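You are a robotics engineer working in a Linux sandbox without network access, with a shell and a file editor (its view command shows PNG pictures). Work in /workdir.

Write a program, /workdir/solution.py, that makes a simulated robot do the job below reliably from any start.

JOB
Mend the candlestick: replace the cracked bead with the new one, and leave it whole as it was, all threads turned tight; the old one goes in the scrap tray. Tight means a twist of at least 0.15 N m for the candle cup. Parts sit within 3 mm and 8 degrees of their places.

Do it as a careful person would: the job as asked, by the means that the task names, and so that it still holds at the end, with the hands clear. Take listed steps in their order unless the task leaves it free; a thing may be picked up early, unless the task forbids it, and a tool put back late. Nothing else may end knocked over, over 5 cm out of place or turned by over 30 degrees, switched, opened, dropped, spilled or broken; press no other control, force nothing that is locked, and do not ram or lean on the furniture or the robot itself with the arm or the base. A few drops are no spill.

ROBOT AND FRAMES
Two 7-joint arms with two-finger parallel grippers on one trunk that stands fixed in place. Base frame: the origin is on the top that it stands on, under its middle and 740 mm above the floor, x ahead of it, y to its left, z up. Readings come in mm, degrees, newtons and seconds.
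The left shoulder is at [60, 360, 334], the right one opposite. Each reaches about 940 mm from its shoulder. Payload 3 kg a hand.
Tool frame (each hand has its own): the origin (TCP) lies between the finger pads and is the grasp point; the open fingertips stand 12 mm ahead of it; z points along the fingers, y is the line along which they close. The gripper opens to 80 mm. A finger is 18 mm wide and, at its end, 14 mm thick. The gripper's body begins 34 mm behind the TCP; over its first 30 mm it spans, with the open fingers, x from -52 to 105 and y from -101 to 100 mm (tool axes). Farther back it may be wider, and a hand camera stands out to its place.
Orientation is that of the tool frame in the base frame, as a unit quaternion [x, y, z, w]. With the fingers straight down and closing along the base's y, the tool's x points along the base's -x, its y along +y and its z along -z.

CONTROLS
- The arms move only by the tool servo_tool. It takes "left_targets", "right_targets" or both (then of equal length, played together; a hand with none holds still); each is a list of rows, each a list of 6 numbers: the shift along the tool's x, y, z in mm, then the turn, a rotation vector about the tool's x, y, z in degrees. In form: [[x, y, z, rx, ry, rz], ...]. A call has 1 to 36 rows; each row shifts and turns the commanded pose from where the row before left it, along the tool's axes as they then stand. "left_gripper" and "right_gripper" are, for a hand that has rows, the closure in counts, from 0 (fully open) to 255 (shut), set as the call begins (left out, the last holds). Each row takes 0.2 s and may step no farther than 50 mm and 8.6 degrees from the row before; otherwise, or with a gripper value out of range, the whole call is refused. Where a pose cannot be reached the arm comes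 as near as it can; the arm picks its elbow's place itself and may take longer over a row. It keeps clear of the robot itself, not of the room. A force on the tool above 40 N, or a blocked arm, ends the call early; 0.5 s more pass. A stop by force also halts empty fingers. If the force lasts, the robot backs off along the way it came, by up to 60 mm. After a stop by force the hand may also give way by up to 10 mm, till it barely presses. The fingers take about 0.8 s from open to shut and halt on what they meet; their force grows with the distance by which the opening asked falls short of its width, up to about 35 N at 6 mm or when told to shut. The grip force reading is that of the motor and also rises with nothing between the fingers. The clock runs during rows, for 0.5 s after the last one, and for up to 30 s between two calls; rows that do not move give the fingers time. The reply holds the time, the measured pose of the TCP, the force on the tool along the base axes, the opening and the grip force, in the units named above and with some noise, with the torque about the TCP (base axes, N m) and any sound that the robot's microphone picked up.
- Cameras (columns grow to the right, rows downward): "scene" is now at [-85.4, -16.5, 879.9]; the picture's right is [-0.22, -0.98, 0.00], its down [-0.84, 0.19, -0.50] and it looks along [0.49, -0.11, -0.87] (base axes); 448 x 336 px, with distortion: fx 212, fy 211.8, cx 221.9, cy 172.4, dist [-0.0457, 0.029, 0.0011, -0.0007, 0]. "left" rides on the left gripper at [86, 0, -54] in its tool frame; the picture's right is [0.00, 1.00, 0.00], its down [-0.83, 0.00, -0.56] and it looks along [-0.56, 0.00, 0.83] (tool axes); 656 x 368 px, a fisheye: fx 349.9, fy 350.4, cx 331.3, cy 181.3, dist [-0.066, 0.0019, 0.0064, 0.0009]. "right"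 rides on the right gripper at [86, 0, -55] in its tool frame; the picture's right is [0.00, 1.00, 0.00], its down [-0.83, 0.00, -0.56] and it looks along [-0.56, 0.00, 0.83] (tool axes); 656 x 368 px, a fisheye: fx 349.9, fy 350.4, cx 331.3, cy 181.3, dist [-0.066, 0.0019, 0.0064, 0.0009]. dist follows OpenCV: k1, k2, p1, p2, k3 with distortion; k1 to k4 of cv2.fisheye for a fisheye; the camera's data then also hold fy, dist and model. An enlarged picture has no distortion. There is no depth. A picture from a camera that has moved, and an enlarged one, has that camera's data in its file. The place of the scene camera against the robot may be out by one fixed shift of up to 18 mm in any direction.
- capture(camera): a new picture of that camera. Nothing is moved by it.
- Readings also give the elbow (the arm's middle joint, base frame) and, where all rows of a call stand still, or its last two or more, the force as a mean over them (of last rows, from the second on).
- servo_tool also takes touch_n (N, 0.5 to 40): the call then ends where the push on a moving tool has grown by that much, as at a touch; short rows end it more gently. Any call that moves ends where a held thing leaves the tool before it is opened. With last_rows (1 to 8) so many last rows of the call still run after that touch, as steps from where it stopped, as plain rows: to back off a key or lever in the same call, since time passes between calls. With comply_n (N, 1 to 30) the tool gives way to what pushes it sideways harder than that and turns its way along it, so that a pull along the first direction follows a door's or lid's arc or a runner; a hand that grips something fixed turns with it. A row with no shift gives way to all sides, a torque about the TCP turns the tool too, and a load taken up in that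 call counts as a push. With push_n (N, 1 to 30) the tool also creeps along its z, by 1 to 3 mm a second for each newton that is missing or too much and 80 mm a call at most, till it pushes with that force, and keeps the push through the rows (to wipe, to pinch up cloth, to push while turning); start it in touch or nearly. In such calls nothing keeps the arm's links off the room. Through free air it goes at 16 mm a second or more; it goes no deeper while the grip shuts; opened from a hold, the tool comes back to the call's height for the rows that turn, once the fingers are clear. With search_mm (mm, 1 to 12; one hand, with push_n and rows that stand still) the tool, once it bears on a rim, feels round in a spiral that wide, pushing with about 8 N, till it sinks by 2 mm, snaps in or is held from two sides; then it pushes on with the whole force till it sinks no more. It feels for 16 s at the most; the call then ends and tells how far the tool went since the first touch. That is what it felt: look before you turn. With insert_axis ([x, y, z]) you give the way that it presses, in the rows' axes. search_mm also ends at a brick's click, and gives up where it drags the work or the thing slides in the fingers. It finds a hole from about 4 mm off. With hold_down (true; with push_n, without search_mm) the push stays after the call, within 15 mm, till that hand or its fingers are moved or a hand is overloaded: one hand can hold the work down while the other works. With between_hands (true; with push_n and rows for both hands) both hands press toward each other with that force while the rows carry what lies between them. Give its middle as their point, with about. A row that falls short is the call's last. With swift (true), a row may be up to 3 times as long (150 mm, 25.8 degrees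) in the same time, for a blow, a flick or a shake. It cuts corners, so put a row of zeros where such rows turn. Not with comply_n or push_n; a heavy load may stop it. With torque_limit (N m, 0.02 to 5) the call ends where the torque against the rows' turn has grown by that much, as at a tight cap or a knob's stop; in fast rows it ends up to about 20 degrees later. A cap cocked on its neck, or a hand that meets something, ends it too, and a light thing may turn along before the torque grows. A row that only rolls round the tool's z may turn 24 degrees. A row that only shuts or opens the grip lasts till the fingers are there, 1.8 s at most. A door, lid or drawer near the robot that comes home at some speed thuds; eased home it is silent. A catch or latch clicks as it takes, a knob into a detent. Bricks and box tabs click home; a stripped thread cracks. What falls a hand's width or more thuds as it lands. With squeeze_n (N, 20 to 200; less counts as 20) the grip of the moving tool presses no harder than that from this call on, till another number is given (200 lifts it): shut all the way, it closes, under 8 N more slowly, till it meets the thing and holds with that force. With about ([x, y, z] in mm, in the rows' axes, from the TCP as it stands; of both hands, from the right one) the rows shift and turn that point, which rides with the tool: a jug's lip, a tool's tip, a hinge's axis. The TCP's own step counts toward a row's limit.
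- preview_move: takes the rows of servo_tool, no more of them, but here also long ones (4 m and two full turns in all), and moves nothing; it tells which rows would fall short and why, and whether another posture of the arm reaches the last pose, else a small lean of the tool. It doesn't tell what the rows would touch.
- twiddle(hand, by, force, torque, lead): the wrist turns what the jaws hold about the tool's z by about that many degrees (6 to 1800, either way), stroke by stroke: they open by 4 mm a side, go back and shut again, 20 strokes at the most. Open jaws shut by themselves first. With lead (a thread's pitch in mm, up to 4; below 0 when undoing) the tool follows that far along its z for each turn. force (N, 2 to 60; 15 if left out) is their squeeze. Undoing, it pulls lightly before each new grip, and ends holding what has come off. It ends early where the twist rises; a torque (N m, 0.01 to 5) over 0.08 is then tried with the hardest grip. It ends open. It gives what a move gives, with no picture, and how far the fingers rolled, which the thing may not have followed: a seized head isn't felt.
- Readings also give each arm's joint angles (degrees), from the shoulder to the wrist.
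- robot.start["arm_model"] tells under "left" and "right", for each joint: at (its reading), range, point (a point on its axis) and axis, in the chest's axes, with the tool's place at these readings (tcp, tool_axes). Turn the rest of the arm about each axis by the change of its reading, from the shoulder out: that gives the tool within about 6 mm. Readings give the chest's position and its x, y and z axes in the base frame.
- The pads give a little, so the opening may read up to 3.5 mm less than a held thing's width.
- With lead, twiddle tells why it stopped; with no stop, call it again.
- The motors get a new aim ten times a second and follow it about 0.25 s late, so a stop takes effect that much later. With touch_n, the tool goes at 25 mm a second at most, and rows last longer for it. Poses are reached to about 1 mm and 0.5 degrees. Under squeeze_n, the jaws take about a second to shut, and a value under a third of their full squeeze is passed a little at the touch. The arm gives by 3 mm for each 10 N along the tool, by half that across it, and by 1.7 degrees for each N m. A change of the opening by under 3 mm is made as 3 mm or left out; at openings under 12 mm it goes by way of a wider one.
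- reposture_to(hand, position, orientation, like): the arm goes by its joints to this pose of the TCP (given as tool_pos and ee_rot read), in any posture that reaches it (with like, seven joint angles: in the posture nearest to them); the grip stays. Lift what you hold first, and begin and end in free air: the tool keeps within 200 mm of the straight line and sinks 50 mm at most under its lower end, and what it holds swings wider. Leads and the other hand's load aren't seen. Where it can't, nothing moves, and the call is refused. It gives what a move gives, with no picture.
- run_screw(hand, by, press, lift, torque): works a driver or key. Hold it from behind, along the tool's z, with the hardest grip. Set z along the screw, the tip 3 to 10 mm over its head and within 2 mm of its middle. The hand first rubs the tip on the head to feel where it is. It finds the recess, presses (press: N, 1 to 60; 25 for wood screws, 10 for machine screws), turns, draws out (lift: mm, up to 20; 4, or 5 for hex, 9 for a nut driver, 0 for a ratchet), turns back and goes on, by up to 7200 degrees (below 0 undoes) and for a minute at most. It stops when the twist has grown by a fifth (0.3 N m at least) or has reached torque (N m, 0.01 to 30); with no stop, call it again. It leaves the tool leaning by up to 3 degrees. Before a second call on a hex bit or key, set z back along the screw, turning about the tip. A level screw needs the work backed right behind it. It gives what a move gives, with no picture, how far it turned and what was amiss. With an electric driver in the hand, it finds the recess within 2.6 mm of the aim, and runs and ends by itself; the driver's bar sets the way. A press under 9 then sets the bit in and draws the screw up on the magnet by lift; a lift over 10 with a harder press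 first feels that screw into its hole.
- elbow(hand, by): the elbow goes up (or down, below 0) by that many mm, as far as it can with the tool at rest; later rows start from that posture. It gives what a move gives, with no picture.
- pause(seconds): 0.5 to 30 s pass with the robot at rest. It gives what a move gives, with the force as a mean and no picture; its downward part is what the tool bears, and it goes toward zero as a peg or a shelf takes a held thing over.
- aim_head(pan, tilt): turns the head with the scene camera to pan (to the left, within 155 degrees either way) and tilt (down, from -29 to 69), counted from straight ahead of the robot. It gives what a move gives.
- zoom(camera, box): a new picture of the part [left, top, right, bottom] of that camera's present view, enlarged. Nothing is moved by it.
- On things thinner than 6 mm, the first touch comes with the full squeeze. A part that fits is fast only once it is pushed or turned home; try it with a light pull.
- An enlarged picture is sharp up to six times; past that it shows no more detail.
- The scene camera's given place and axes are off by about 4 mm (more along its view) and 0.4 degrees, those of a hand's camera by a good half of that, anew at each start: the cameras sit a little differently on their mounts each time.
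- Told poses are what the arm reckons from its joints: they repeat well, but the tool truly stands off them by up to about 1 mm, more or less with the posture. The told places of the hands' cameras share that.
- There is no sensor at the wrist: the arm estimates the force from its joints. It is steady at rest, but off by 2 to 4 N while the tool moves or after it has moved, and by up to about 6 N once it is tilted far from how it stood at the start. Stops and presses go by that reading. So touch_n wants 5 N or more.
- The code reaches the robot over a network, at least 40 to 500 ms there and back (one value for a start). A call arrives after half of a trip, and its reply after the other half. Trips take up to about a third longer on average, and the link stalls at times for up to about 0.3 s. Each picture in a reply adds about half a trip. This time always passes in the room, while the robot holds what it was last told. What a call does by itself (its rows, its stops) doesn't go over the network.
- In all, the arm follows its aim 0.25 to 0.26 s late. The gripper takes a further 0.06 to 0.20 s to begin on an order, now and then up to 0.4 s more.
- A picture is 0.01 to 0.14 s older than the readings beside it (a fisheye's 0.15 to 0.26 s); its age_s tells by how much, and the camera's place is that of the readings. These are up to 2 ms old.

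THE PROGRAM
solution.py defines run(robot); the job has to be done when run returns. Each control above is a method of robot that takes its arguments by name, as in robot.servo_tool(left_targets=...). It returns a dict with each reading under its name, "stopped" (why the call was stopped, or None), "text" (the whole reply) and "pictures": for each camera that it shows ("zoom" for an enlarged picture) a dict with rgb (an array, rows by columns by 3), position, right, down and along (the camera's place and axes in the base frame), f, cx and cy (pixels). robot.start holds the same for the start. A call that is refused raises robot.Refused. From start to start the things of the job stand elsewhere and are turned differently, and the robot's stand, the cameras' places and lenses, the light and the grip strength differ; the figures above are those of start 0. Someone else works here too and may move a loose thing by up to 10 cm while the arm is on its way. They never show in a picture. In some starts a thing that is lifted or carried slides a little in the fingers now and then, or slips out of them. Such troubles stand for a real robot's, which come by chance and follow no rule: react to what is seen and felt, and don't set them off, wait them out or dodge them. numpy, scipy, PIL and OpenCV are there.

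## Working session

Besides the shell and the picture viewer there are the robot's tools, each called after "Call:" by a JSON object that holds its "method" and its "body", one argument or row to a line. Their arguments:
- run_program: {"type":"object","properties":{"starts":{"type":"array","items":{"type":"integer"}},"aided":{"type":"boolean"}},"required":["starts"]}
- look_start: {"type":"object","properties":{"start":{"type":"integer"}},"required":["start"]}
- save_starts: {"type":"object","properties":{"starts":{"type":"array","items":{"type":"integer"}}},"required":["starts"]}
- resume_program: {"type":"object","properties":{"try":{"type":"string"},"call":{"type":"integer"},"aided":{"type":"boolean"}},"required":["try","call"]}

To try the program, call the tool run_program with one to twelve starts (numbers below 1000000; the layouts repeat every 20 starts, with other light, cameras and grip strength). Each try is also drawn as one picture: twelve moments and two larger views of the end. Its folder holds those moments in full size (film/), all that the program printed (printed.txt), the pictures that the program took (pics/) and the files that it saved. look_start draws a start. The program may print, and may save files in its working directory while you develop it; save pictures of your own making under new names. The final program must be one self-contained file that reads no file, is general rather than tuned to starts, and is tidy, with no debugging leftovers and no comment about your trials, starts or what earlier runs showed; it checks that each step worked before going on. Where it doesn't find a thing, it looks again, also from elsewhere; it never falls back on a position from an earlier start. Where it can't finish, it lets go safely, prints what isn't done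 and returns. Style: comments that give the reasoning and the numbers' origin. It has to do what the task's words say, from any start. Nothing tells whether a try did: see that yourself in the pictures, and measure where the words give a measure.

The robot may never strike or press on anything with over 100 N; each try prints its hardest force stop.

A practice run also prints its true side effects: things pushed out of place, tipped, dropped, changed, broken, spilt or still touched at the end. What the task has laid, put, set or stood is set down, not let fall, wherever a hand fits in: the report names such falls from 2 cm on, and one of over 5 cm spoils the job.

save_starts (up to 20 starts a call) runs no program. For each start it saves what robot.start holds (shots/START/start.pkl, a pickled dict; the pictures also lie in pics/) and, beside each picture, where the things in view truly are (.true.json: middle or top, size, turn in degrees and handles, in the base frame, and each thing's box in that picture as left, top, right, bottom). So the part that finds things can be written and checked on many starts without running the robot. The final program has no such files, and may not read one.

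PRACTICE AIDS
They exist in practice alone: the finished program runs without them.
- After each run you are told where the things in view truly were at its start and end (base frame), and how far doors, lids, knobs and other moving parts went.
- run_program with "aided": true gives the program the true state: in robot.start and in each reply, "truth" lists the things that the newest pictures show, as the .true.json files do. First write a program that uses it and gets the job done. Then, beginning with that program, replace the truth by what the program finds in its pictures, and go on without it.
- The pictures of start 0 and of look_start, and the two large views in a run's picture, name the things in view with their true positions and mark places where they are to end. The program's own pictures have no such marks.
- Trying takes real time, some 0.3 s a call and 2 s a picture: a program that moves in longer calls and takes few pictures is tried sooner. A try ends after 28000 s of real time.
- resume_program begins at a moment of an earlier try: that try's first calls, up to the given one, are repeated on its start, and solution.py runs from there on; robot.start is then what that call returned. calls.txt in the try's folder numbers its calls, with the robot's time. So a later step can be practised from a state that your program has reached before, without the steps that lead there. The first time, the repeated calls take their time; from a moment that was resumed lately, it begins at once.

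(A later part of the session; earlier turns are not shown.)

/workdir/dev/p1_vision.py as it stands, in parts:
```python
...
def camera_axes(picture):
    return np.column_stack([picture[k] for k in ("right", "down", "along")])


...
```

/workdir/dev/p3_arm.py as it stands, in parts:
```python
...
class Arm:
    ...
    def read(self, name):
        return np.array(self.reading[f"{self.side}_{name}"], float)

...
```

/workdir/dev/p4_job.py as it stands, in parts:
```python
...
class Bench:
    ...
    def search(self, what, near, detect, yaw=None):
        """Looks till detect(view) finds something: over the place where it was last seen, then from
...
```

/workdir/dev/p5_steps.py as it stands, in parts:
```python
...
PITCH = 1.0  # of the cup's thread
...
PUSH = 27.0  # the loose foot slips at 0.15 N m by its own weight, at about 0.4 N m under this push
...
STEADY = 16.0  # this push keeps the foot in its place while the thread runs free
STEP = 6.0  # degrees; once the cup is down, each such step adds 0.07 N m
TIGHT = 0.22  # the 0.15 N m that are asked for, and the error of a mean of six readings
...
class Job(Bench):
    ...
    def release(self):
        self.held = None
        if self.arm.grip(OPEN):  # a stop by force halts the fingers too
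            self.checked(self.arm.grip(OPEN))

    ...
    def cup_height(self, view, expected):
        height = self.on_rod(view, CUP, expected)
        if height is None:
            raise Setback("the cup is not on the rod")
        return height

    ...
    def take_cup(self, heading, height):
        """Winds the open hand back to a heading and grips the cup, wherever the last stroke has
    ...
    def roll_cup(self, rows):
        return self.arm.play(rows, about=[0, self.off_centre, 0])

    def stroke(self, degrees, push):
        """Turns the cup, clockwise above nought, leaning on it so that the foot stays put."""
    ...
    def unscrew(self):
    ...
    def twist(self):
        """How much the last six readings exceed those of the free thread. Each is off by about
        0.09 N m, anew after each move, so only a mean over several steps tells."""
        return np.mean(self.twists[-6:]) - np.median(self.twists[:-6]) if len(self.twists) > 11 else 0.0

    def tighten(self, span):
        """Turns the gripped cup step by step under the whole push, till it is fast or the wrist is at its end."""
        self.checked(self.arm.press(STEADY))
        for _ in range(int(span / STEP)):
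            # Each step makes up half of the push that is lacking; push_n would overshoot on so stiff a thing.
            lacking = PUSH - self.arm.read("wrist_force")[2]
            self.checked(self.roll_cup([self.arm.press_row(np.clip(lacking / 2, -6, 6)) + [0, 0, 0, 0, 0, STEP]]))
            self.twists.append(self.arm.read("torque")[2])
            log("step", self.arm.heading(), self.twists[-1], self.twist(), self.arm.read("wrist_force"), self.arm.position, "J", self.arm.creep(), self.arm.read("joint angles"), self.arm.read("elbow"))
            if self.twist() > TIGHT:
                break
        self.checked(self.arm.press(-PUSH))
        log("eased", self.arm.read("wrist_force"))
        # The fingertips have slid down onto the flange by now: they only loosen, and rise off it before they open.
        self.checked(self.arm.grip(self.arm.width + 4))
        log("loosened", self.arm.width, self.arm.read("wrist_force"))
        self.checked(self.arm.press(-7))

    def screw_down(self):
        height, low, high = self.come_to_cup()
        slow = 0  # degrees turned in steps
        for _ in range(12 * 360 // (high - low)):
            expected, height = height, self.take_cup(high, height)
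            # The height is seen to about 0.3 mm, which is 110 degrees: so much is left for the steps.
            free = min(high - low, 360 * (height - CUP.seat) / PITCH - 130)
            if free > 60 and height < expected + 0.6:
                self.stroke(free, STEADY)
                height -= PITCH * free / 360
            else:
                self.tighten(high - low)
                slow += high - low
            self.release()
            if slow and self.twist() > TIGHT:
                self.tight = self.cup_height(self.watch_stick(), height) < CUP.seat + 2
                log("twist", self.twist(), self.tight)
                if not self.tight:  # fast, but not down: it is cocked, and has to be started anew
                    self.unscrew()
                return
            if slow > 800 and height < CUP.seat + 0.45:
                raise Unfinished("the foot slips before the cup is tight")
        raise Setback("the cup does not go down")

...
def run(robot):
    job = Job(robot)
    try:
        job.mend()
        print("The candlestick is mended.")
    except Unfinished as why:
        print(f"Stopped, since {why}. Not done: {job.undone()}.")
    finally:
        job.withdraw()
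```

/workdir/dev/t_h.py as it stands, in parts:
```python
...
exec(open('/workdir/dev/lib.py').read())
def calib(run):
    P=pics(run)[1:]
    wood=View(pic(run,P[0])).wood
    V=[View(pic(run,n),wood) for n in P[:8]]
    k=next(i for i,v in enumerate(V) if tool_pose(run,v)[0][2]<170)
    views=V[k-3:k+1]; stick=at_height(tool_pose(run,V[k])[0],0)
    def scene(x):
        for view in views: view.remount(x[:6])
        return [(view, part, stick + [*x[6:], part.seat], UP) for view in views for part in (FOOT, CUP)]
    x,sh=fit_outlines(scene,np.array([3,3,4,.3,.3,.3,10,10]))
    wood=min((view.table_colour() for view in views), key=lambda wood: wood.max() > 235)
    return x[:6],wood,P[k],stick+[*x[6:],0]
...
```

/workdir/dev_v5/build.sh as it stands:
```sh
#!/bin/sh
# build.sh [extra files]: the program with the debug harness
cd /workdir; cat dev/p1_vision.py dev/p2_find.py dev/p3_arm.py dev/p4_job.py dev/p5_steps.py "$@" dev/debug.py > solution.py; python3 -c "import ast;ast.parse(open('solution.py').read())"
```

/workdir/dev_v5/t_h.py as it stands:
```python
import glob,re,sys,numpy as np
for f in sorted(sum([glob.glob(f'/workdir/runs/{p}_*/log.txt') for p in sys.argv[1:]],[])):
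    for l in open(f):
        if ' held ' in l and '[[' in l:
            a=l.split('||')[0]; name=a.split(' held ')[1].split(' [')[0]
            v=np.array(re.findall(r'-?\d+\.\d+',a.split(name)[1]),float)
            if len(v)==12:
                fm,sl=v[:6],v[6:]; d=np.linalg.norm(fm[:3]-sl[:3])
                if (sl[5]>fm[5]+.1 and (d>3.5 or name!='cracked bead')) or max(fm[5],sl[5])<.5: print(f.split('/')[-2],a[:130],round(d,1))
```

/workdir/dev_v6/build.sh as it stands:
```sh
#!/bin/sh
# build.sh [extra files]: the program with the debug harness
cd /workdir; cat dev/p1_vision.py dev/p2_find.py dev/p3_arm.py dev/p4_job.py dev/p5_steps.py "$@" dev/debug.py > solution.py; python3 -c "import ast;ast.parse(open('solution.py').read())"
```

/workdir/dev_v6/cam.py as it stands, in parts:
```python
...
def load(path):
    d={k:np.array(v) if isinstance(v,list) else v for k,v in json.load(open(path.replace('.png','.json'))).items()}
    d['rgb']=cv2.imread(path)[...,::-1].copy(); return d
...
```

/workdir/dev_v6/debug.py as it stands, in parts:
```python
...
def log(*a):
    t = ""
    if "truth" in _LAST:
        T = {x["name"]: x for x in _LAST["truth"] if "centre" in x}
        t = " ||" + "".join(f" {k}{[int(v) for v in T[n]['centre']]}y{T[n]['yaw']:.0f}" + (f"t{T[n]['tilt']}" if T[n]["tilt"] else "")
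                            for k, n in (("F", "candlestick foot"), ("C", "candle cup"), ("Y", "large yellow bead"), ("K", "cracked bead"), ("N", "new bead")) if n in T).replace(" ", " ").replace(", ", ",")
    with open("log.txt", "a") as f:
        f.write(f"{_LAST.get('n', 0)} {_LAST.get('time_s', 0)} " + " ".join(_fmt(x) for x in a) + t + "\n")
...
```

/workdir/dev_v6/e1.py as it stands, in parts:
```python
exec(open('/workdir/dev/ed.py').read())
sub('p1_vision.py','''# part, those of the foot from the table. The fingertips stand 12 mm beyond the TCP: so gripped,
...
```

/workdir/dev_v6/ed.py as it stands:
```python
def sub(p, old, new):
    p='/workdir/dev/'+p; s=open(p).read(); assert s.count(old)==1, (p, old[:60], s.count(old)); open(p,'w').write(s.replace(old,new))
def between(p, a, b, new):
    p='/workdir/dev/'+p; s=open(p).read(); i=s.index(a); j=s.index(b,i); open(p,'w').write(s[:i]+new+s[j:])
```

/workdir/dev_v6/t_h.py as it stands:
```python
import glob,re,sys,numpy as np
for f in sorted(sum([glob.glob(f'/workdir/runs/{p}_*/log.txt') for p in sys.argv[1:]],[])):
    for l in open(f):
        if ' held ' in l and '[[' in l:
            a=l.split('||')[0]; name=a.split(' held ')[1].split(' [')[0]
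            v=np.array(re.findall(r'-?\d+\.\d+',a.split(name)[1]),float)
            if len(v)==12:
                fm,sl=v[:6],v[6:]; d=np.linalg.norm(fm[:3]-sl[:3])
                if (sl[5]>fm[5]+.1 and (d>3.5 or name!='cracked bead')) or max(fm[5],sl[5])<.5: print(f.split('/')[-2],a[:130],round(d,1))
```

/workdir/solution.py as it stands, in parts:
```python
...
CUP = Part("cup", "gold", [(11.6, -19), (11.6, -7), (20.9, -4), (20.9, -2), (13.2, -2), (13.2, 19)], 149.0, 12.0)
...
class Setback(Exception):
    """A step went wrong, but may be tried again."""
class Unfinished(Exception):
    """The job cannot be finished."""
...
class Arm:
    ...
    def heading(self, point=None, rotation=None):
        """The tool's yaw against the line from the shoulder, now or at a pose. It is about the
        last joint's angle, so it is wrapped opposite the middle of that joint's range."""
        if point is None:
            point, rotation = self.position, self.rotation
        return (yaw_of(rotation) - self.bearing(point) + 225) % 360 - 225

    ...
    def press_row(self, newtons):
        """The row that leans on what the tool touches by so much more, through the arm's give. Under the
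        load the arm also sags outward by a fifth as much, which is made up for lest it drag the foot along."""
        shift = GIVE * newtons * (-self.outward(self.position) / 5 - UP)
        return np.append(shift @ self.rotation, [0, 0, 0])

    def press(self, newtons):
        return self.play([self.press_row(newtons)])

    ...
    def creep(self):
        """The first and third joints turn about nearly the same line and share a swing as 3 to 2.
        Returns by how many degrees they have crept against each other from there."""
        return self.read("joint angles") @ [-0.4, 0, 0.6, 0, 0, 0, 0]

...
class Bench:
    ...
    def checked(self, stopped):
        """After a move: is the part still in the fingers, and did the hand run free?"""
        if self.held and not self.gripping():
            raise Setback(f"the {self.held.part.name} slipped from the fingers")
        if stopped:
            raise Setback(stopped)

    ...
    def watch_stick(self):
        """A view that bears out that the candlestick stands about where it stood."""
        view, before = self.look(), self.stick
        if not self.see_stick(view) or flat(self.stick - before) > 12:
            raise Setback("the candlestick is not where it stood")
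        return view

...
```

```bash
cd /workdir && ls runs/026_start302/pics | grep png | tr '\n' ' '; head -30 runs/026_start302/calls.txt | tr '\n' ';'
```

```text
000_left.png 000_right.png 000_scene.png 001_scene.png 002_zoom.png 007_left.png 010_left.png 014_left.png 017_left.png 019_left.png 022_left.png 026_left.png 031_left.png 045_left.png 061_left.png 074_left.png 085_left.png 098_left.png 110_left.png 122_left.png 133_left.png 137_left.png 148_left.png 152_left.png 163_left.png 165_left.png 168_left.png 176_left.png 179_left.png 182_left.png 190_left.png 194_left.png 201_left.png 205_left.png 208_left.png 215_left.png 219_left.png 222_left.png 230_left.png 233_left.png 236_left.png 239_left.png 244_left.png 247_left.png 252_left.png 256_left.png 259_left.png 262_left.png 264_left.png 270_left.png 273_left.png 278_left.png 283_left.png 286_left.png 289_left.png 291_left.png 295_left.png 300_left.png 305_left.png 310_left.png 315_left.png 321_left.png 332_left.png 340_left.png 351_left.png 359_left.png 370_left.png 381_left.png 391_left.png 402_left.png 412_left.png 423_left.png 439_left.png 445_left.png 448_left.png 1 0.2 s capture;2 0.7 s zoom;3 4.3 s reposture_to;4 4.6 s preview_move;5 8.2 s servo_tool;6 8.6 s capture;7 9.1 s preview_move;8 10.4 s servo_tool;9 10.7 s capture;10 11.3 s preview_move;11 11.7 s preview_move;12 13.1 s servo_tool;13 13.4 s capture;14 15.7 s servo_tool;15 16.0 s capture;16 18.3 s servo_tool;17 18.6 s capture;18 21.2 s servo_tool;19 21.6 s capture;20 22.4 s preview_move;21 23.7 s servo_tool;22 24.0 s capture;23 24.5 s preview_move;24 24.8 s preview_move;25 27.3 s servo_tool;26 28.5 s servo_tool;27 28.9 s capture;28 30.5 s servo_tool;29 31.6 s servo_tool;30 33.9 s servo_tool;
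```

```bash
cd /workdir && cat runs/026_start302/pics/019_left.json | head -c 900; echo; python3 - <<'E'
s=open('/workdir/dev/t_h.py').read()
s=s.replace("def calib(run):","""S0=pickle.load(open('/workdir/shots/0/start.pkl','rb')); _p=S0['pictures']['left']; _a=camera_axes(_p)
TIC=((np.array(S0['left_tool_pos'])-_p['position'])@_a,_a.T@Rotation.from_quat(S0['left_ee_rot']).as_matrix())
def tool_pose(run,view):
    ax=camera_axes(view.picture); return view.picture['position']+ax@TIC[0], ax@TIC[1]
def calib(run):""").replace("<170)","<175)")
open('/workdir/dev/t_h.py','w').write(s)
E
python3 dev/t_h.py 026_start302
```

```text
{"position": [272.8, -109.7, 249.0], "right": [-0.8018, -0.5976, 0.0018], "down": [-0.4931, 0.6633, 0.5628], "along": [-0.3375, 0.4504, -0.8266], "f": 349.9, "cx": 331.3, "cy": 181.3, "fy": 350.4, "dist": [-0.066, 0.0019, 0.0064, 0.0009], "model": "fisheye", "age_s": 0.199}
026_start302 [ 2.45  0.33 -4.05  0.21 -0.16 -0.05]
22 tcp 160.8 yaw 127 [221.3 -38.4] 0.82 cup 148.81 0.78  yellow 117.36 0.53
26 tcp 195.0 yaw 127 [221.3 -38.4] 0.80 cup 148.74 0.75  yellow 117.36 0.56
31 tcp 161.3 yaw 127 [221.3 -38.3] 0.83 cup 149.16 0.78  yellow 117.63 0.55
45 tcp 161.7 yaw 127 [220.8 -37.6] 0.83 cup 149.63 0.77  yellow 117.62 0.56
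61 tcp 162.4 yaw 127 [220.7 -36.9] 0.82 cup 150.49 0.79  yellow 117.97 0.56
74 tcp 163.6 yaw 127 [221. -37.] 0.83 cup 151.15 0.79  yellow 117.95 0.56
85 tcp 164.5 yaw 127 [221.1 -36.8] 0.82 cup 151.61 0.79  yellow 117.83 0.56
98 tcp 163.8 yaw 127 [221.2 -37. ] 0.83 cup 152.35 0.78  yellow 117.75 0.58
110 tcp 164.8 yaw 127 [220.7 -36.7] 0.82 cup 153.16 0.80  yellow 117.97 0.58
122 tcp 166.5 yaw 127 [220.9 -37.1] 0.82 cup 153.70 0.80  yellow 117.81 0.57
133 tcp 169.5 yaw 7 [220.5 -35.9] 0.79 cup 157.60 0.58  yellow 120.74 0.58
137 tcp 166.8 yaw 127 [219.9 -36.4] 0.82 cup 154.22 0.80  yellow 117.74 0.58
148 tcp 169.5 yaw 7 [219.3 -35.4] 0.78 cup 158.23 0.58  yellow 120.73 0.59
152 tcp 166.8 yaw 127 [218.6 -36. ] 0.82 cup 155.08 0.82  yellow 117.91 0.59
163 tcp 172.6 yaw 7 [218.8 -36. ] 0.81 cup 160.27 0.62  yellow 118.00 0.64
247 tcp 168.2 yaw -68 [218.6 -36. ] 0.82 cup 157.72 0.45  yellow 117.33 0.02
300 tcp 177.2 yaw 7 [218.6 -36. ] 0.80 cup 164.68 0.66  yellow 117.99 0.66
305 tcp 167.8 yaw 6 [219.1 -35.7] 0.81 cup 155.44 0.55  yellow 118.08 0.60
310 tcp 170.5 yaw 127 [217.3 -35.2] 0.69 cup 157.62 0.37  yellow 119.72 0.60
315 tcp 195.5 yaw 127 [217.4 -35.7] 0.79 cup 154.45 0.75  yellow 116.55 0.64
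321 tcp 166.7 yaw 7 [217.5 -35.8] 0.81 cup 154.71 0.83  yellow 118.01 0.59
332 tcp 166.4 yaw 6 [217.5 -35.8] 0.80 cup 153.91 0.80  yellow 117.86 0.58
340 tcp 165.3 yaw 7 [217.6 -35.9] 0.81 cup 153.45 0.82  yellow 118.11 0.58
351 tcp 164.4 yaw 6 [217.7 -35.7] 0.81 cup 152.78 0.81  yellow 118.04 0.59
359 tcp 164.6 yaw 6 [217.6 -35.7] 0.80 cup 152.22 0.81  yellow 118.42 0.57
370 tcp 163.8 yaw 7 [217.8 -35.9] 0.81 cup 151.63 0.80  yellow 118.42 0.55
381 tcp 162.9 yaw 6 [218.3 -35.5] 0.80 cup 150.86 0.80  yellow 118.28 0.55
391 tcp 162.0 yaw 7 [217.7 -35.5] 0.79 cup 150.16 0.80  yellow 118.30 0.55
402 tcp 161.4 yaw 7 [218.6 -34.9] 0.81 cup 149.63 0.80  yellow 118.34 0.56
412 tcp 161.8 yaw 7 [218.3 -34.8] 0.81 cup 149.56 0.80  yellow 117.74 0.55
423 tcp 161.0 yaw 7 [217.8 -35.2] 0.81 cup 149.49 0.81  yellow 117.45 0.54
439 tcp 163.5 yaw -29 [217.1 -35. ] 0.81 cup 149.38 0.72  yellow 117.53 0.54
448 tcp 195.0 yaw -39 [217.4 -34.6] 0.79 cup 149.42 0.74  yellow 117.37 0.59
```

```bash
cd /workdir && python3 - <<'E'
import re,glob,numpy as np
rows=[]
for f in sorted(glob.glob('runs/02[345]_*/log.txt')):
    L=[l for l in open(f)]
    first=[];h=None;steps=0;allsteps=0;after=None;yaws=[]
    for l in L:
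        m=re.search(r'F\[[^\]]*\]y(-?\d+)',l)
        if m: yaws.append(int(m.group(1)))
        l=l.split('||')[0]; w=l.split()
        if w[2]=='on_rod' and w[3]=='cup':
            z=float(re.search(r'\[(\S+) (\S+) (\S+)\]',l).group(3))
            if len(first)<2: first.append(z)
            last=z
        if w[2]=='step':
            if h!=last: h=last; steps=0
            steps+=1; allsteps+=1
        if w[2]=='twist': break
    rows.append((first[1],h-steps*6/360,last))
    print(f.split('/')[1],first,'seat by steps %.2f'%(h-steps*6/360),'after %.2f'%last,'steps',allsteps,'foot turn',(yaws[-1]-yaws[0]+180)%360-180)
r=np.array(rows); print(r.mean(0),r.std(0),(r[:,1]-r[:,0]).std())
E
```

```text
023_start120 [148.81, 149.05] seat by steps 148.67 after 148.86 steps 28 foot turn -6
023_start121 [148.81, 149.07] seat by steps 148.75 after 149.03 steps 26 foot turn -5
023_start122 [148.67, 149.21] seat by steps 148.75 after 148.94 steps 29 foot turn -15
023_start123 [149.17, 149.13] seat by steps 149.09 after 149.09 steps 18 foot turn -2
023_start124 [148.8, 148.91] seat by steps 149.01 after 148.85 steps 23 foot turn 0
023_start125 [149.04, 148.91] seat by steps 148.86 after 148.79 steps 36 foot turn -2
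023_start126 [148.57, 148.84] seat by steps 149.10 after 148.87 steps 23 foot turn -3
023_start127 [148.66, 148.98] seat by steps 148.69 after 148.62 steps 52 foot turn 0
023_start128 [148.96, 148.98] seat by steps 148.71 after 149.14 steps 28 foot turn -3
023_start129 [148.89, 148.93] seat by steps 148.73 after 148.98 steps 34 foot turn -6
023_start130 [149.14, 149.26] seat by steps 148.76 after 148.78 steps 50 foot turn -4
023_start131 [148.97, 148.99] seat by steps 148.63 after 148.91 steps 37 foot turn -2
024_start121 [148.78, 148.8] seat by steps 148.60 after 148.87 steps 52 foot turn -12
024_start125 [149.0, 148.95] seat by steps 148.69 after 148.75 steps 32 foot turn -6
024_start132 [149.05, 149.01] seat by steps 148.69 after 148.88 steps 29 foot turn -4
024_start133 [149.08, 148.9] seat by steps 148.75 after 148.74 steps 53 foot turn -6
024_start134 [149.05, 148.93] seat by steps 148.89 after 148.99 steps 29 foot turn -1
024_start135 [148.78, 149.08] seat by steps 148.69 after 148.68 steps 54 foot turn -9
024_start136 [149.0, 149.09] seat by steps 148.90 after 149.12 steps 31 foot turn -3
024_start137 [149.21, 149.09] seat by steps 148.90 after 148.89 steps 24 foot turn 1
024_start138 [149.2, 148.96] seat by steps 148.72 after 148.66 steps 53 foot turn -8
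024_start139 [148.98, 149.04] seat by steps 148.85 after 149.04 steps 30 foot turn -2
024_start145 [149.12, 149.03] seat by steps 148.75 after 148.79 steps 53 foot turn -3
024_start146 [148.99, 149.04] seat by steps 148.84 after 148.94 steps 39 foot turn -9
025_start141 [148.68, 149.08] seat by steps 149.12 after 148.97 steps 20 foot turn -6
025_start142 [148.87, 148.91] seat by steps 148.40 after 148.36 steps 46 foot turn -5
025_start152 [148.96, 149.1] seat by steps 148.88 after 148.97 steps 66 foot turn -7
025_start155 [148.86, 149.15] seat by steps 148.92 after 148.97 steps 22 foot turn -4
025_start157 [149.19, 148.88] seat by steps 148.76 after 148.91 steps 35 foot turn -3
025_start159 [148.53, 148.72] seat by steps 148.67 after 148.30 steps 45 foot turn -6
025_start165 [148.93, 149.11] seat by steps 148.77 after 148.63 steps 46 foot turn -3
025_start166 [149.1, 148.88] seat by steps 149.22 after 149.22 steps 9 foot turn -4
[149.0003125  148.80427083 148.860625  ] [0.11668559 0.16698352 0.19890226] 0.19134835433923378
```

```bash
cd /workdir && python3 - <<'E'
import re,glob,numpy as np
free=[];mx=[];lastv=[]
for f in sorted(glob.glob('runs/02[345]_*/log.txt')):
    T=[];R=[];Y=[]
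    for l in open(f):
        w=l.split('||')[0].split()
        if w[2]=='step':
            T.append(float(w[5])); R.append(float(w[4]))
    if len(T)>9:
        free+=T[:-9]; mx.append(max(T[:-9])); 
        lastv.append(np.array(R[-9:])-np.median(R[:-8]))
free=np.array(free); print(len(free),free.mean().round(3),free.std().round(3),np.sort(mx).round(2))
print(np.mean(lastv,0).round(2)); print(np.min(np.array(lastv)[:,-3:].mean(1)).round(2))
E
```

```text
864 0.007 0.048 [0.02 0.03 0.03 0.03 0.03 0.04 0.05 0.05 0.05 0.06 0.06 0.07 0.08 0.08
 0.08 0.08 0.08 0.09 0.09 0.09 0.1  0.1  0.12 0.12 0.13 0.13 0.13 0.14
 0.14 0.15 0.18]
[0.01 0.02 0.03 0.08 0.13 0.22 0.3  0.36 0.44]
0.13
```

```bash
cd /workdir && mkdir -p dev_v8 && cp dev/p[1-5]_*.py solution.py dev_v8/ && python3 - <<'E'
exec(open('dev/ed.py').read())
sub('p5_steps.py','''STEP = 6.0  # degrees;''','''NEAR = 0.7  # the cup's height is seen to about 0.2 mm: from so far over its seat it is turned in steps
STEP = 6.0  # degrees;''')
between('p5_steps.py','    def tighten(self, span):','        self.checked(self.arm.press(-PUSH))','''    def tighten(self, span):
        """Turns the gripped cup step by step under the whole push, till the wrist has rolled by span or the cup
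        is fast, and returns whether it is. Once it seems so, six more readings a degree apart must bear that out."""
        self.checked(self.arm.press(STEADY))
        streak = 0  # readings in a row after which the cup has seemed fast
        while streak <= 6 and (streak or span > 0):
            step = 1.0 if streak else STEP
            span -= step
            # Each step makes up half of the push that is lacking; push_n would overshoot on so stiff a thing.
            lacking = PUSH - self.arm.read("wrist_force")[2]
            self.checked(self.roll_cup([self.arm.press_row(np.clip(lacking / 2, -6, 6)) + [0, 0, 0, 0, 0, step]]))
            self.twists.append(self.arm.read("torque")[2])
            log("step", self.arm.heading(), self.twists[-1], self.twist(), self.arm.read("wrist_force"), self.arm.position, "J", self.arm.creep(), self.arm.read("joint angles"), self.arm.read("elbow"))
            streak = streak + 1 if self.twist() > TIGHT else 0
''')
sub('p5_steps.py','''        self.checked(self.arm.press(-7))
''','''        self.checked(self.arm.press(-7))
        return streak > 0
''')
between('p5_steps.py','        slow = 0  # degrees turned in steps','        raise Setback("the cup does not go down")','''        slow, fast = 0, False  # the degrees turned in steps, and whether that has made the cup fast
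        for _ in range(12 * 360 // (high - low)):
            expected, height = height, self.take_cup(high, height)
            free = min(high - low, 360 * (height - CUP.seat - NEAR) / PITCH)
            if free > 60 and height < expected + 0.6:  # it is still well up, and has followed the last stroke
                self.stroke(free, STEADY)
                height -= PITCH * free / 360
            else:
                fast = self.tighten(high - low)
                slow += high - low
            self.release()
            if fast:
                self.tight = self.cup_height(self.watch_stick(), height) < CUP.seat + 2
                log("twist", self.twist(), self.tight)
                if not self.tight:  # fast, but not down: it is cocked, and has to be started anew
                    self.unscrew()
                return
            if slow > 900 and height < CUP.seat + NEAR:  # two and a half turns should have seated it from there
                raise Unfinished("the foot slips before the cup is tight")
''')
sub('p5_steps.py','''        print("The candlestick is mended.")''','''        print(f"The candlestick is mended, the cup tightened with {job.twist():.2f} N m.")''')
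E
sh dev/build.sh
```

```text
(no output)
```

Call:
{"method": "run_program", "body": {
  "starts": [172,173,174,175,176,177,178,179,182,190,186,184],
  "aided": true
}}

```text
start 172: the program ran to its end; ended at 664 s after 441 calls; force stops 0; side effects: none; picture: runs/027_start172/film.png
truly, at the start (base frame, mm): candlestick foot middle [225.0, -190.0, 70.0], turned 54.0 degrees; large teal bead middle [225.0, -190.0, 41.0], turned 54.0 degrees; large cream bead middle [225.0, -190.0, 66.0], turned 54.0 degrees; new bead middle [288.0, -355.0, 20.0], turned 114.0 degrees; large yellow bead middle [225.0, -190.0, 118.0], turned 54.0 degrees; candle cup middle [225.0, -190.0, 149.0], turned 54.0 degrees; cracked bead middle [225.0, -190.0, 90.0], turned 54.0 degrees; scrap top [306.0, 132.0, 4.0], turned 96.0 degrees; spares tray middle [288.0, -355.0, 11.0], turned 114.0 degrees
truly, at the end (base frame, mm): candlestick foot middle [224.0, -194.0, 70.0], turned 54.0 degrees; large teal bead middle [224.0, -194.0, 41.0], turned 53.0 degrees; large cream bead middle [224.0, -194.0, 66.0], turned 53.0 degrees; new bead middle [223.0, -194.0, 90.0], turned 110.0 degrees; large yellow bead middle [224.0, -194.0, 118.0], turned 40.0 degrees; candle cup middle [224.0, -194.0, 149.0], turned -112.0 degrees; cracked bead middle [309.0, 130.0, 20.0], turned 55.0 degrees; scrap top [306.0, 132.0, 4.0], turned 96.0 degrees; scrap tray middle [306.0, 132.0, 11.0], turned 96.0 degrees
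The candlestick is mended, the cup tightened with 0.45 N m.
cpu 6.8

start 173: the program ran to its end; ended at 524 s after 449 calls; force stops 0; side effects: none; picture: runs/027_start173/film.png
truly, at the start (base frame, mm): candlestick foot middle [354.0, -145.0, 70.0], turned 76.0 degrees; large teal bead middle [354.0, -145.0, 41.0], turned 76.0 degrees; large cream bead middle [354.0, -145.0, 66.0], turned 76.0 degrees; new bead middle [351.0, -331.0, 20.0], turned 118.0 degrees; large yellow bead middle [354.0, -145.0, 118.0], turned 76.0 degrees; candle cup middle [354.0, -145.0, 149.0], turned 76.0 degrees; cracked bead middle [354.0, -145.0, 90.0], turned 76.0 degrees; scrap top [339.0, 192.0, 4.0], turned 72.0 degrees; spares tray middle [351.0, -331.0, 11.0], turned 118.0 degrees; scrap tray middle [339.0, 192.0, 11.0], turned 72.0 degrees
truly, at the end (base frame, mm): candlestick foot middle [354.0, -140.0, 70.0], turned 71.0 degrees; large teal bead middle [354.0, -140.0, 41.0], turned 70.0 degrees; large cream bead middle [354.0, -140.0, 66.0], turned 70.0 degrees; new bead middle [354.0, -141.0, 90.0], turned 117.0 degrees; large yellow bead middle [354.0, -141.0, 118.0], turned 58.0 degrees; candle cup middle [354.0, -140.0, 149.0], turned -55.0 degrees; cracked bead middle [345.0, 193.0, 20.0], turned 66.0 degrees; scrap top [339.0, 192.0, 4.0], turned 72.0 degrees; scrap tray middle [339.0, 192.0, 11.0], turned 72.0 degrees; spares tray middle [351.0, -331.0, 11.0], turned 118.0 degrees
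The candlestick is mended, the cup tightened with 0.56 N m.
cpu 6.7

start 174: the program ran to its end; ended at 451 s after 372 calls; force stops 1, the hardest at 55 N; side effects: none; picture: runs/027_start174/film.png
truly, at the start (base frame, mm): candlestick foot middle [369.0, -46.0, 70.0], turned 78.0 degrees; large teal bead middle [369.0, -46.0, 41.0], turned 78.0 degrees; large cream bead middle [369.0, -46.0, 66.0], turned 78.0 degrees; new bead middle [350.0, -303.0, 20.0], turned 114.0 degrees; large yellow bead middle [369.0, -46.0, 118.0], turned 78.0 degrees; candle cup middle [369.0, -46.0, 149.0], turned 78.0 degrees; cracked bead middle [369.0, -46.0, 90.0], turned 78.0 degrees; scrap top [293.0, 166.0, 4.0], turned 71.0 degrees; spares tray middle [350.0, -303.0, 11.0], turned 114.0 degrees
truly, at the end (base frame, mm): candlestick foot middle [205.0, -49.0, 70.0], turned -180.0 degrees; large teal bead middle [204.0, -49.0, 41.0], turned -179.0 degrees; large cream bead middle [204.0, -49.0, 66.0], turned -179.0 degrees; new bead middle [205.0, -49.0, 90.0], turned -123.0 degrees; large yellow bead middle [205.0, -50.0, 118.0], turned -169.0 degrees; candle cup middle [205.0, -49.0, 154.0], turned -140.0 degrees; cracked bead middle [298.0, 165.0, 20.0], turned 59.0 degrees; scrap top [293.0, 166.0, 4.0], turned 71.0 degrees; scrap tray middle [293.0, 166.0, 11.0], turned 71.0 degrees; spares tray middle [350.0, -303.0, 11.0], turned 114.0 degrees
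Setback: the cup's thread did not take
Setback: the hand does not get over the candlestick
Setback: the hand does not get over the candlestick
Stopped, since the candlestick was not found. Not done: the cup is not on the rod; the cup is not tight.
cpu 7.9

start 175: the program ran to its end; ended at 624 s after 453 calls; force stops 0; side effects: none; picture: runs/027_start175/film.png
truly, at the start (base frame, mm): candlestick foot middle [316.0, -81.0, 70.0], turned 149.0 degrees; large teal bead middle [316.0, -81.0, 41.0], turned 149.0 degrees; large cream bead middle [316.0, -81.0, 66.0], turned 149.0 degrees; new bead middle [333.0, -360.0, 20.0], turned 112.0 degrees; candle cup middle [316.0, -81.0, 149.0], turned 149.0 degrees; cracked bead middle [316.0, -81.0, 90.0], turned 149.0 degrees; scrap top [395.0, 120.0, 4.0], turned 108.0 degrees; spares tray middle [333.0, -360.0, 11.0], turned 112.0 degrees; scrap tray middle [395.0, 120.0, 11.0], turned 108.0 degrees
truly, at the end (base frame, mm): candlestick foot middle [312.0, -81.0, 70.0], turned 147.0 degrees; large teal bead middle [312.0, -81.0, 41.0], turned 146.0 degrees; large cream bead middle [312.0, -81.0, 66.0], turned 145.0 degrees; new bead middle [311.0, -81.0, 90.0], turned 135.0 degrees; large yellow bead middle [311.0, -81.0, 118.0], turned -179.0 degrees; candle cup middle [312.0, -81.0, 149.0], turned 18.0 degrees; cracked bead middle [402.0, 125.0, 20.0], turned 176.0 degrees; scrap top [395.0, 120.0, 4.0], turned 108.0 degrees; scrap tray middle [395.0, 120.0, 11.0], turned 108.0 degrees
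The candlestick is mended, the cup tightened with 0.48 N m.
cpu 6.8

start 176: the program ran to its end; ended at 666 s after 426 calls; force stops 0; side effects: none; picture: runs/027_start176/film.png
truly, at the start (base frame, mm): candlestick foot middle [174.0, -131.0, 70.0], turned 139.0 degrees; large teal bead middle [174.0, -131.0, 41.0], turned 139.0 degrees; new bead middle [329.0, -274.0, 20.0], turned 103.0 degrees; candle cup middle [174.0, -131.0, 149.0], turned 139.0 degrees; cracked bead middle [174.0, -131.0, 90.0], turned 139.0 degrees; scrap top [266.0, 207.0, 4.0], turned 120.0 degrees; spares tray middle [329.0, -274.0, 11.0], turned 103.0 degrees
truly, at the end (base frame, mm): candlestick foot middle [176.0, -126.0, 70.0], turned 131.0 degrees; large teal bead middle [176.0, -126.0, 41.0], turned 131.0 degrees; large cream bead middle [176.0, -126.0, 66.0], turned 130.0 degrees; new bead middle [176.0, -126.0, 90.0], turned 93.0 degrees; large yellow bead middle [176.0, -126.0, 118.0], turned 102.0 degrees; candle cup middle [176.0, -126.0, 149.0], turned 12.0 degrees; cracked bead middle [272.0, 207.0, 20.0], turned 149.0 degrees; scrap top [266.0, 207.0, 4.0], turned 120.0 degrees; scrap tray middle [266.0, 207.0, 11.0], turned 120.0 degrees; spares tray middle [329.0, -274.0, 11.0], turned 103.0 degrees
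The candlestick is mended, the cup tightened with 0.56 N m.
cpu 6.8

start 177: the program ran to its end; ended at 531 s after 439 calls; force stops 0; side effects: none; picture: runs/027_start177/film.png
truly, at the start (base frame, mm): candlestick foot middle [222.0, -221.0, 70.0], turned 136.0 degrees; large teal bead middle [222.0, -221.0, 41.0], turned 136.0 degrees; large cream bead middle [222.0, -221.0, 66.0], turned 136.0 degrees; new bead middle [391.0, -300.0, 20.0], turned 112.0 degrees; large yellow bead middle [222.0, -221.0, 118.0], turned 136.0 degrees; candle cup middle [222.0, -221.0, 149.0], turned 136.0 degrees; cracked bead middle [222.0, -221.0, 90.0], turned 136.0 degrees; scrap top [326.0, 195.0, 4.0], turned 119.0 degrees
truly, at the end (base frame, mm): candlestick foot middle [214.0, -218.0, 70.0], turned 121.0 degrees; large teal bead middle [214.0, -218.0, 41.0], turned 121.0 degrees; large cream bead middle [214.0, -218.0, 66.0], turned 120.0 degrees; new bead middle [214.0, -218.0, 90.0], turned 140.0 degrees; large yellow bead middle [214.0, -218.0, 118.0], turned 102.0 degrees; candle cup middle [214.0, -218.0, 149.0], turned -2.0 degrees; cracked bead middle [331.0, 195.0, 20.0], turned 130.0 degrees; scrap top [326.0, 195.0, 4.0], turned 119.0 degrees; scrap tray middle [326.0, 195.0, 11.0], turned 119.0 degrees; spares tray middle [391.0, -300.0, 11.0], turned 112.0 degrees
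The candlestick is mended, the cup tightened with 0.43 N m.
cpu 6.9

start 178: the program ran to its end; ended at 489 s after 439 calls; force stops 0; side effects: none; picture: runs/027_start178/film.png
truly, at the start (base frame, mm): candlestick foot middle [289.0, -95.0, 70.0], turned 45.0 degrees; large teal bead middle [289.0, -95.0, 41.0], turned 45.0 degrees; large cream bead middle [289.0, -95.0, 66.0], turned 45.0 degrees; new bead middle [325.0, -324.0, 20.0], turned 116.0 degrees; large yellow bead middle [289.0, -95.0, 118.0], turned 45.0 degrees; candle cup middle [289.0, -95.0, 149.0], turned 45.0 degrees; cracked bead middle [289.0, -95.0, 90.0], turned 45.0 degrees; scrap top [374.0, 147.0, 4.0], turned 84.0 degrees; spares tray middle [325.0, -324.0, 11.0], turned 116.0 degrees; scrap tray middle [374.0, 147.0, 11.0], turned 84.0 degrees
truly, at the end (base frame, mm): candlestick foot middle [290.0, -96.0, 70.0], turned 39.0 degrees; large teal bead middle [291.0, -96.0, 41.0], turned 38.0 degrees; large cream bead middle [291.0, -96.0, 66.0], turned 38.0 degrees; new bead middle [291.0, -96.0, 90.0], turned 113.0 degrees; large yellow bead middle [290.0, -96.0, 118.0], turned 25.0 degrees; candle cup middle [290.0, -96.0, 149.0], turned -120.0 degrees; cracked bead middle [376.0, 150.0, 20.0], turned 64.0 degrees; scrap top [374.0, 147.0, 4.0], turned 84.0 degrees; scrap tray middle [374.0, 147.0, 11.0], turned 84.0 degrees; spares tray middle [325.0, -324.0, 11.0], turned 116.0 degrees
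The candlestick is mended, the cup tightened with 0.55 N m.
cpu 7.1

start 179: the program ran to its end; ended at 487 s after 455 calls; force stops 1, the hardest at 40 N; side effects: none; picture: runs/027_start179/film.png
truly, at the start (base frame, mm): candlestick foot middle [254.0, -100.0, 70.0], turned 37.0 degrees; large teal bead middle [254.0, -100.0, 41.0], turned 37.0 degrees; large cream bead middle [254.0, -100.0, 66.0], turned 37.0 degrees; new bead middle [278.0, -341.0, 20.0], turned 100.0 degrees; large yellow bead middle [254.0, -100.0, 118.0], turned 37.0 degrees; candle cup middle [254.0, -100.0, 149.0], turned 37.0 degrees; cracked bead middle [254.0, -100.0, 90.0], turned 37.0 degrees; scrap top [363.0, 187.0, 4.0], turned 73.0 degrees; spares tray middle [278.0, -341.0, 11.0], turned 100.0 degrees; scrap tray middle [363.0, 187.0, 11.0], turned 73.0 degrees
truly, at the end (base frame, mm): candlestick foot middle [254.0, -101.0, 70.0], turned 34.0 degrees; large teal bead middle [254.0, -102.0, 41.0], turned 34.0 degrees; large cream bead middle [254.0, -102.0, 66.0], turned 34.0 degrees; new bead middle [254.0, -101.0, 90.0], turned 102.0 degrees; large yellow bead middle [254.0, -101.0, 118.0], turned 25.0 degrees; candle cup middle [254.0, -101.0, 149.0], turned -92.0 degrees; cracked bead middle [367.0, 187.0, 20.0], turned 36.0 degrees; scrap top [363.0, 187.0, 4.0], turned 73.0 degrees; scrap tray middle [363.0, 187.0, 11.0], turned 73.0 degrees
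Setback: stopped in row 1 (left hand): the force on the tool passed its limit at 40 N (the readings are from after the stop); the commanded pose is now the measured one
The candlestick is mended, the cup tightened with 0.22 N m.
cpu 7.0

start 182: the program ran to its end; ended at 549 s after 426 calls; force stops 0; side effects: none; picture: runs/027_start182/film.png
truly, at the start (base frame, mm): candlestick foot middle [222.0, -39.0, 70.0], turned 61.0 degrees; large teal bead middle [222.0, -39.0, 41.0], turned 61.0 degrees; new bead middle [341.0, -234.0, 20.0], turned 58.0 degrees; candle cup middle [222.0, -39.0, 149.0], turned 61.0 degrees; cracked bead middle [222.0, -39.0, 90.0], turned 61.0 degrees; scrap top [239.0, 191.0, 4.0], turned 66.0 degrees; scrap tray middle [239.0, 191.0, 11.0], turned 66.0 degrees
truly, at the end (base frame, mm): candlestick foot middle [225.0, -33.0, 70.0], turned 55.0 degrees; large teal bead middle [225.0, -34.0, 41.0], turned 55.0 degrees; large cream bead middle [225.0, -34.0, 66.0], turned 54.0 degrees; new bead middle [225.0, -34.0, 90.0], turned 44.0 degrees; large yellow bead middle [225.0, -34.0, 118.0], turned 53.0 degrees; candle cup middle [225.0, -33.0, 149.0], turned -28.0 degrees; cracked bead middle [242.0, 188.0, 20.0], turned 9.0 degrees; scrap top [239.0, 191.0, 4.0], turned 66.0 degrees; spares tray middle [341.0, -234.0, 11.0], turned 58.0 degrees; scrap tray middle [239.0, 191.0, 11.0], turned 66.0 degrees
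The candlestick is mended, the cup tightened with 0.51 N m.
cpu 6.9

start 190: the program ran to its end; ended at 650 s after 436 calls; force stops 0; side effects: none; picture: runs/027_start190/film.png
truly, at the start (base frame, mm): candlestick foot middle [193.0, -4.0, 70.0], turned 77.0 degrees; large teal bead middle [193.0, -4.0, 41.0], turned 77.0 degrees; new bead middle [309.0, -300.0, 20.0], turned 98.0 degrees; candle cup middle [193.0, -4.0, 149.0], turned 77.0 degrees; cracked bead middle [193.0, -4.0, 90.0], turned 77.0 degrees; scrap top [333.0, 180.0, 4.0], turned 65.0 degrees
truly, at the end (base frame, mm): candlestick foot middle [187.0, -1.0, 70.0], turned 66.0 degrees; large teal bead middle [187.0, -1.0, 41.0], turned 65.0 degrees; large cream bead middle [187.0, 0.0, 66.0], turned 65.0 degrees; new bead middle [187.0, 0.0, 90.0], turned 84.0 degrees; large yellow bead middle [188.0, 0.0, 118.0], turned 56.0 degrees; candle cup middle [187.0, -1.0, 149.0], turned -1.0 degrees; cracked bead middle [339.0, 181.0, 20.0], turned 86.0 degrees; scrap top [333.0, 180.0, 4.0], turned 65.0 degrees; scrap tray middle [333.0, 180.0, 11.0], turned 65.0 degrees; spares tray middle [309.0, -300.0, 11.0], turned 98.0 degrees
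The candlestick is mended, the cup tightened with 0.52 N m.
cpu 7.0

start 186: the program ran to its end; ended at 748 s after 520 calls; force stops 0; side effects: none; picture: runs/027_start186/film.png
truly, at the start (base frame, mm): candlestick foot middle [209.0, -52.0, 70.0], turned 115.0 degrees; large teal bead middle [209.0, -52.0, 41.0], turned 115.0 degrees; large cream bead middle [209.0, -52.0, 66.0], turned 115.0 degrees; new bead middle [237.0, -235.0, 20.0], turned 108.0 degrees; large yellow bead middle [209.0, -52.0, 118.0], turned 115.0 degrees; candle cup middle [209.0, -52.0, 149.0], turned 115.0 degrees; cracked bead middle [209.0, -52.0, 90.0], turned 115.0 degrees; scrap top [230.0, 224.0, 4.0], turned 58.0 degrees; scrap tray middle [230.0, 224.0, 11.0], turned 58.0 degrees; spares tray middle [237.0, -235.0, 11.0], turned 108.0 degrees
truly, at the end (base frame, mm): candlestick foot middle [212.0, -47.0, 70.0], turned 108.0 degrees; large teal bead middle [212.0, -46.0, 41.0], turned 107.0 degrees; large cream bead middle [212.0, -46.0, 66.0], turned 107.0 degrees; new bead middle [212.0, -46.0, 90.0], turned 104.0 degrees; large yellow bead middle [212.0, -46.0, 118.0], turned 111.0 degrees; candle cup middle [212.0, -47.0, 149.0], turned -74.0 degrees; cracked bead middle [235.0, 220.0, 20.0], turned 73.0 degrees; scrap top [229.0, 224.0, 4.0], turned 58.0 degrees; scrap tray middle [229.0, 224.0, 11.0], turned 58.0 degrees; spares tray middle [237.0, -235.0, 11.0], turned 108.0 degrees
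Setback: the cup slipped from the fingers
The candlestick is mended, the cup tightened with 0.47 N m.
cpu 13.1

start 184: the program ran to its end; ended at 568 s after 460 calls; force stops 0; side effects: none; picture: runs/027_start184/film.png
truly, at the start (base frame, mm): candlestick foot middle [282.0, -28.0, 70.0], turned 87.0 degrees; large teal bead middle [282.0, -28.0, 41.0], turned 87.0 degrees; large cream bead middle [282.0, -28.0, 66.0], turned 87.0 degrees; new bead middle [256.0, -348.0, 20.0], turned 68.0 degrees; large yellow bead middle [282.0, -28.0, 118.0], turned 87.0 degrees; candle cup middle [282.0, -28.0, 149.0], turned 87.0 degrees; cracked bead middle [282.0, -28.0, 90.0], turned 87.0 degrees; scrap top [225.0, 179.0, 4.0], turned 91.0 degrees; spares tray middle [256.0, -348.0, 11.0], turned 68.0 degrees
truly, at the end (base frame, mm): candlestick foot middle [270.0, -33.0, 70.0], turned 72.0 degrees; large teal bead middle [269.0, -32.0, 41.0], turned 71.0 degrees; large cream bead middle [269.0, -32.0, 66.0], turned 71.0 degrees; new bead middle [269.0, -32.0, 90.0], turned 64.0 degrees; large yellow bead middle [269.0, -32.0, 118.0], turned 40.0 degrees; candle cup middle [270.0, -33.0, 149.0], turned 67.0 degrees; cracked bead middle [229.0, 177.0, 20.0], turned 21.0 degrees; scrap top [225.0, 179.0, 4.0], turned 91.0 degrees; scrap tray middle [225.0, 179.0, 11.0], turned 91.0 degrees
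The candlestick is mended, the cup tightened with 0.61 N m.
cpu 6.9
```

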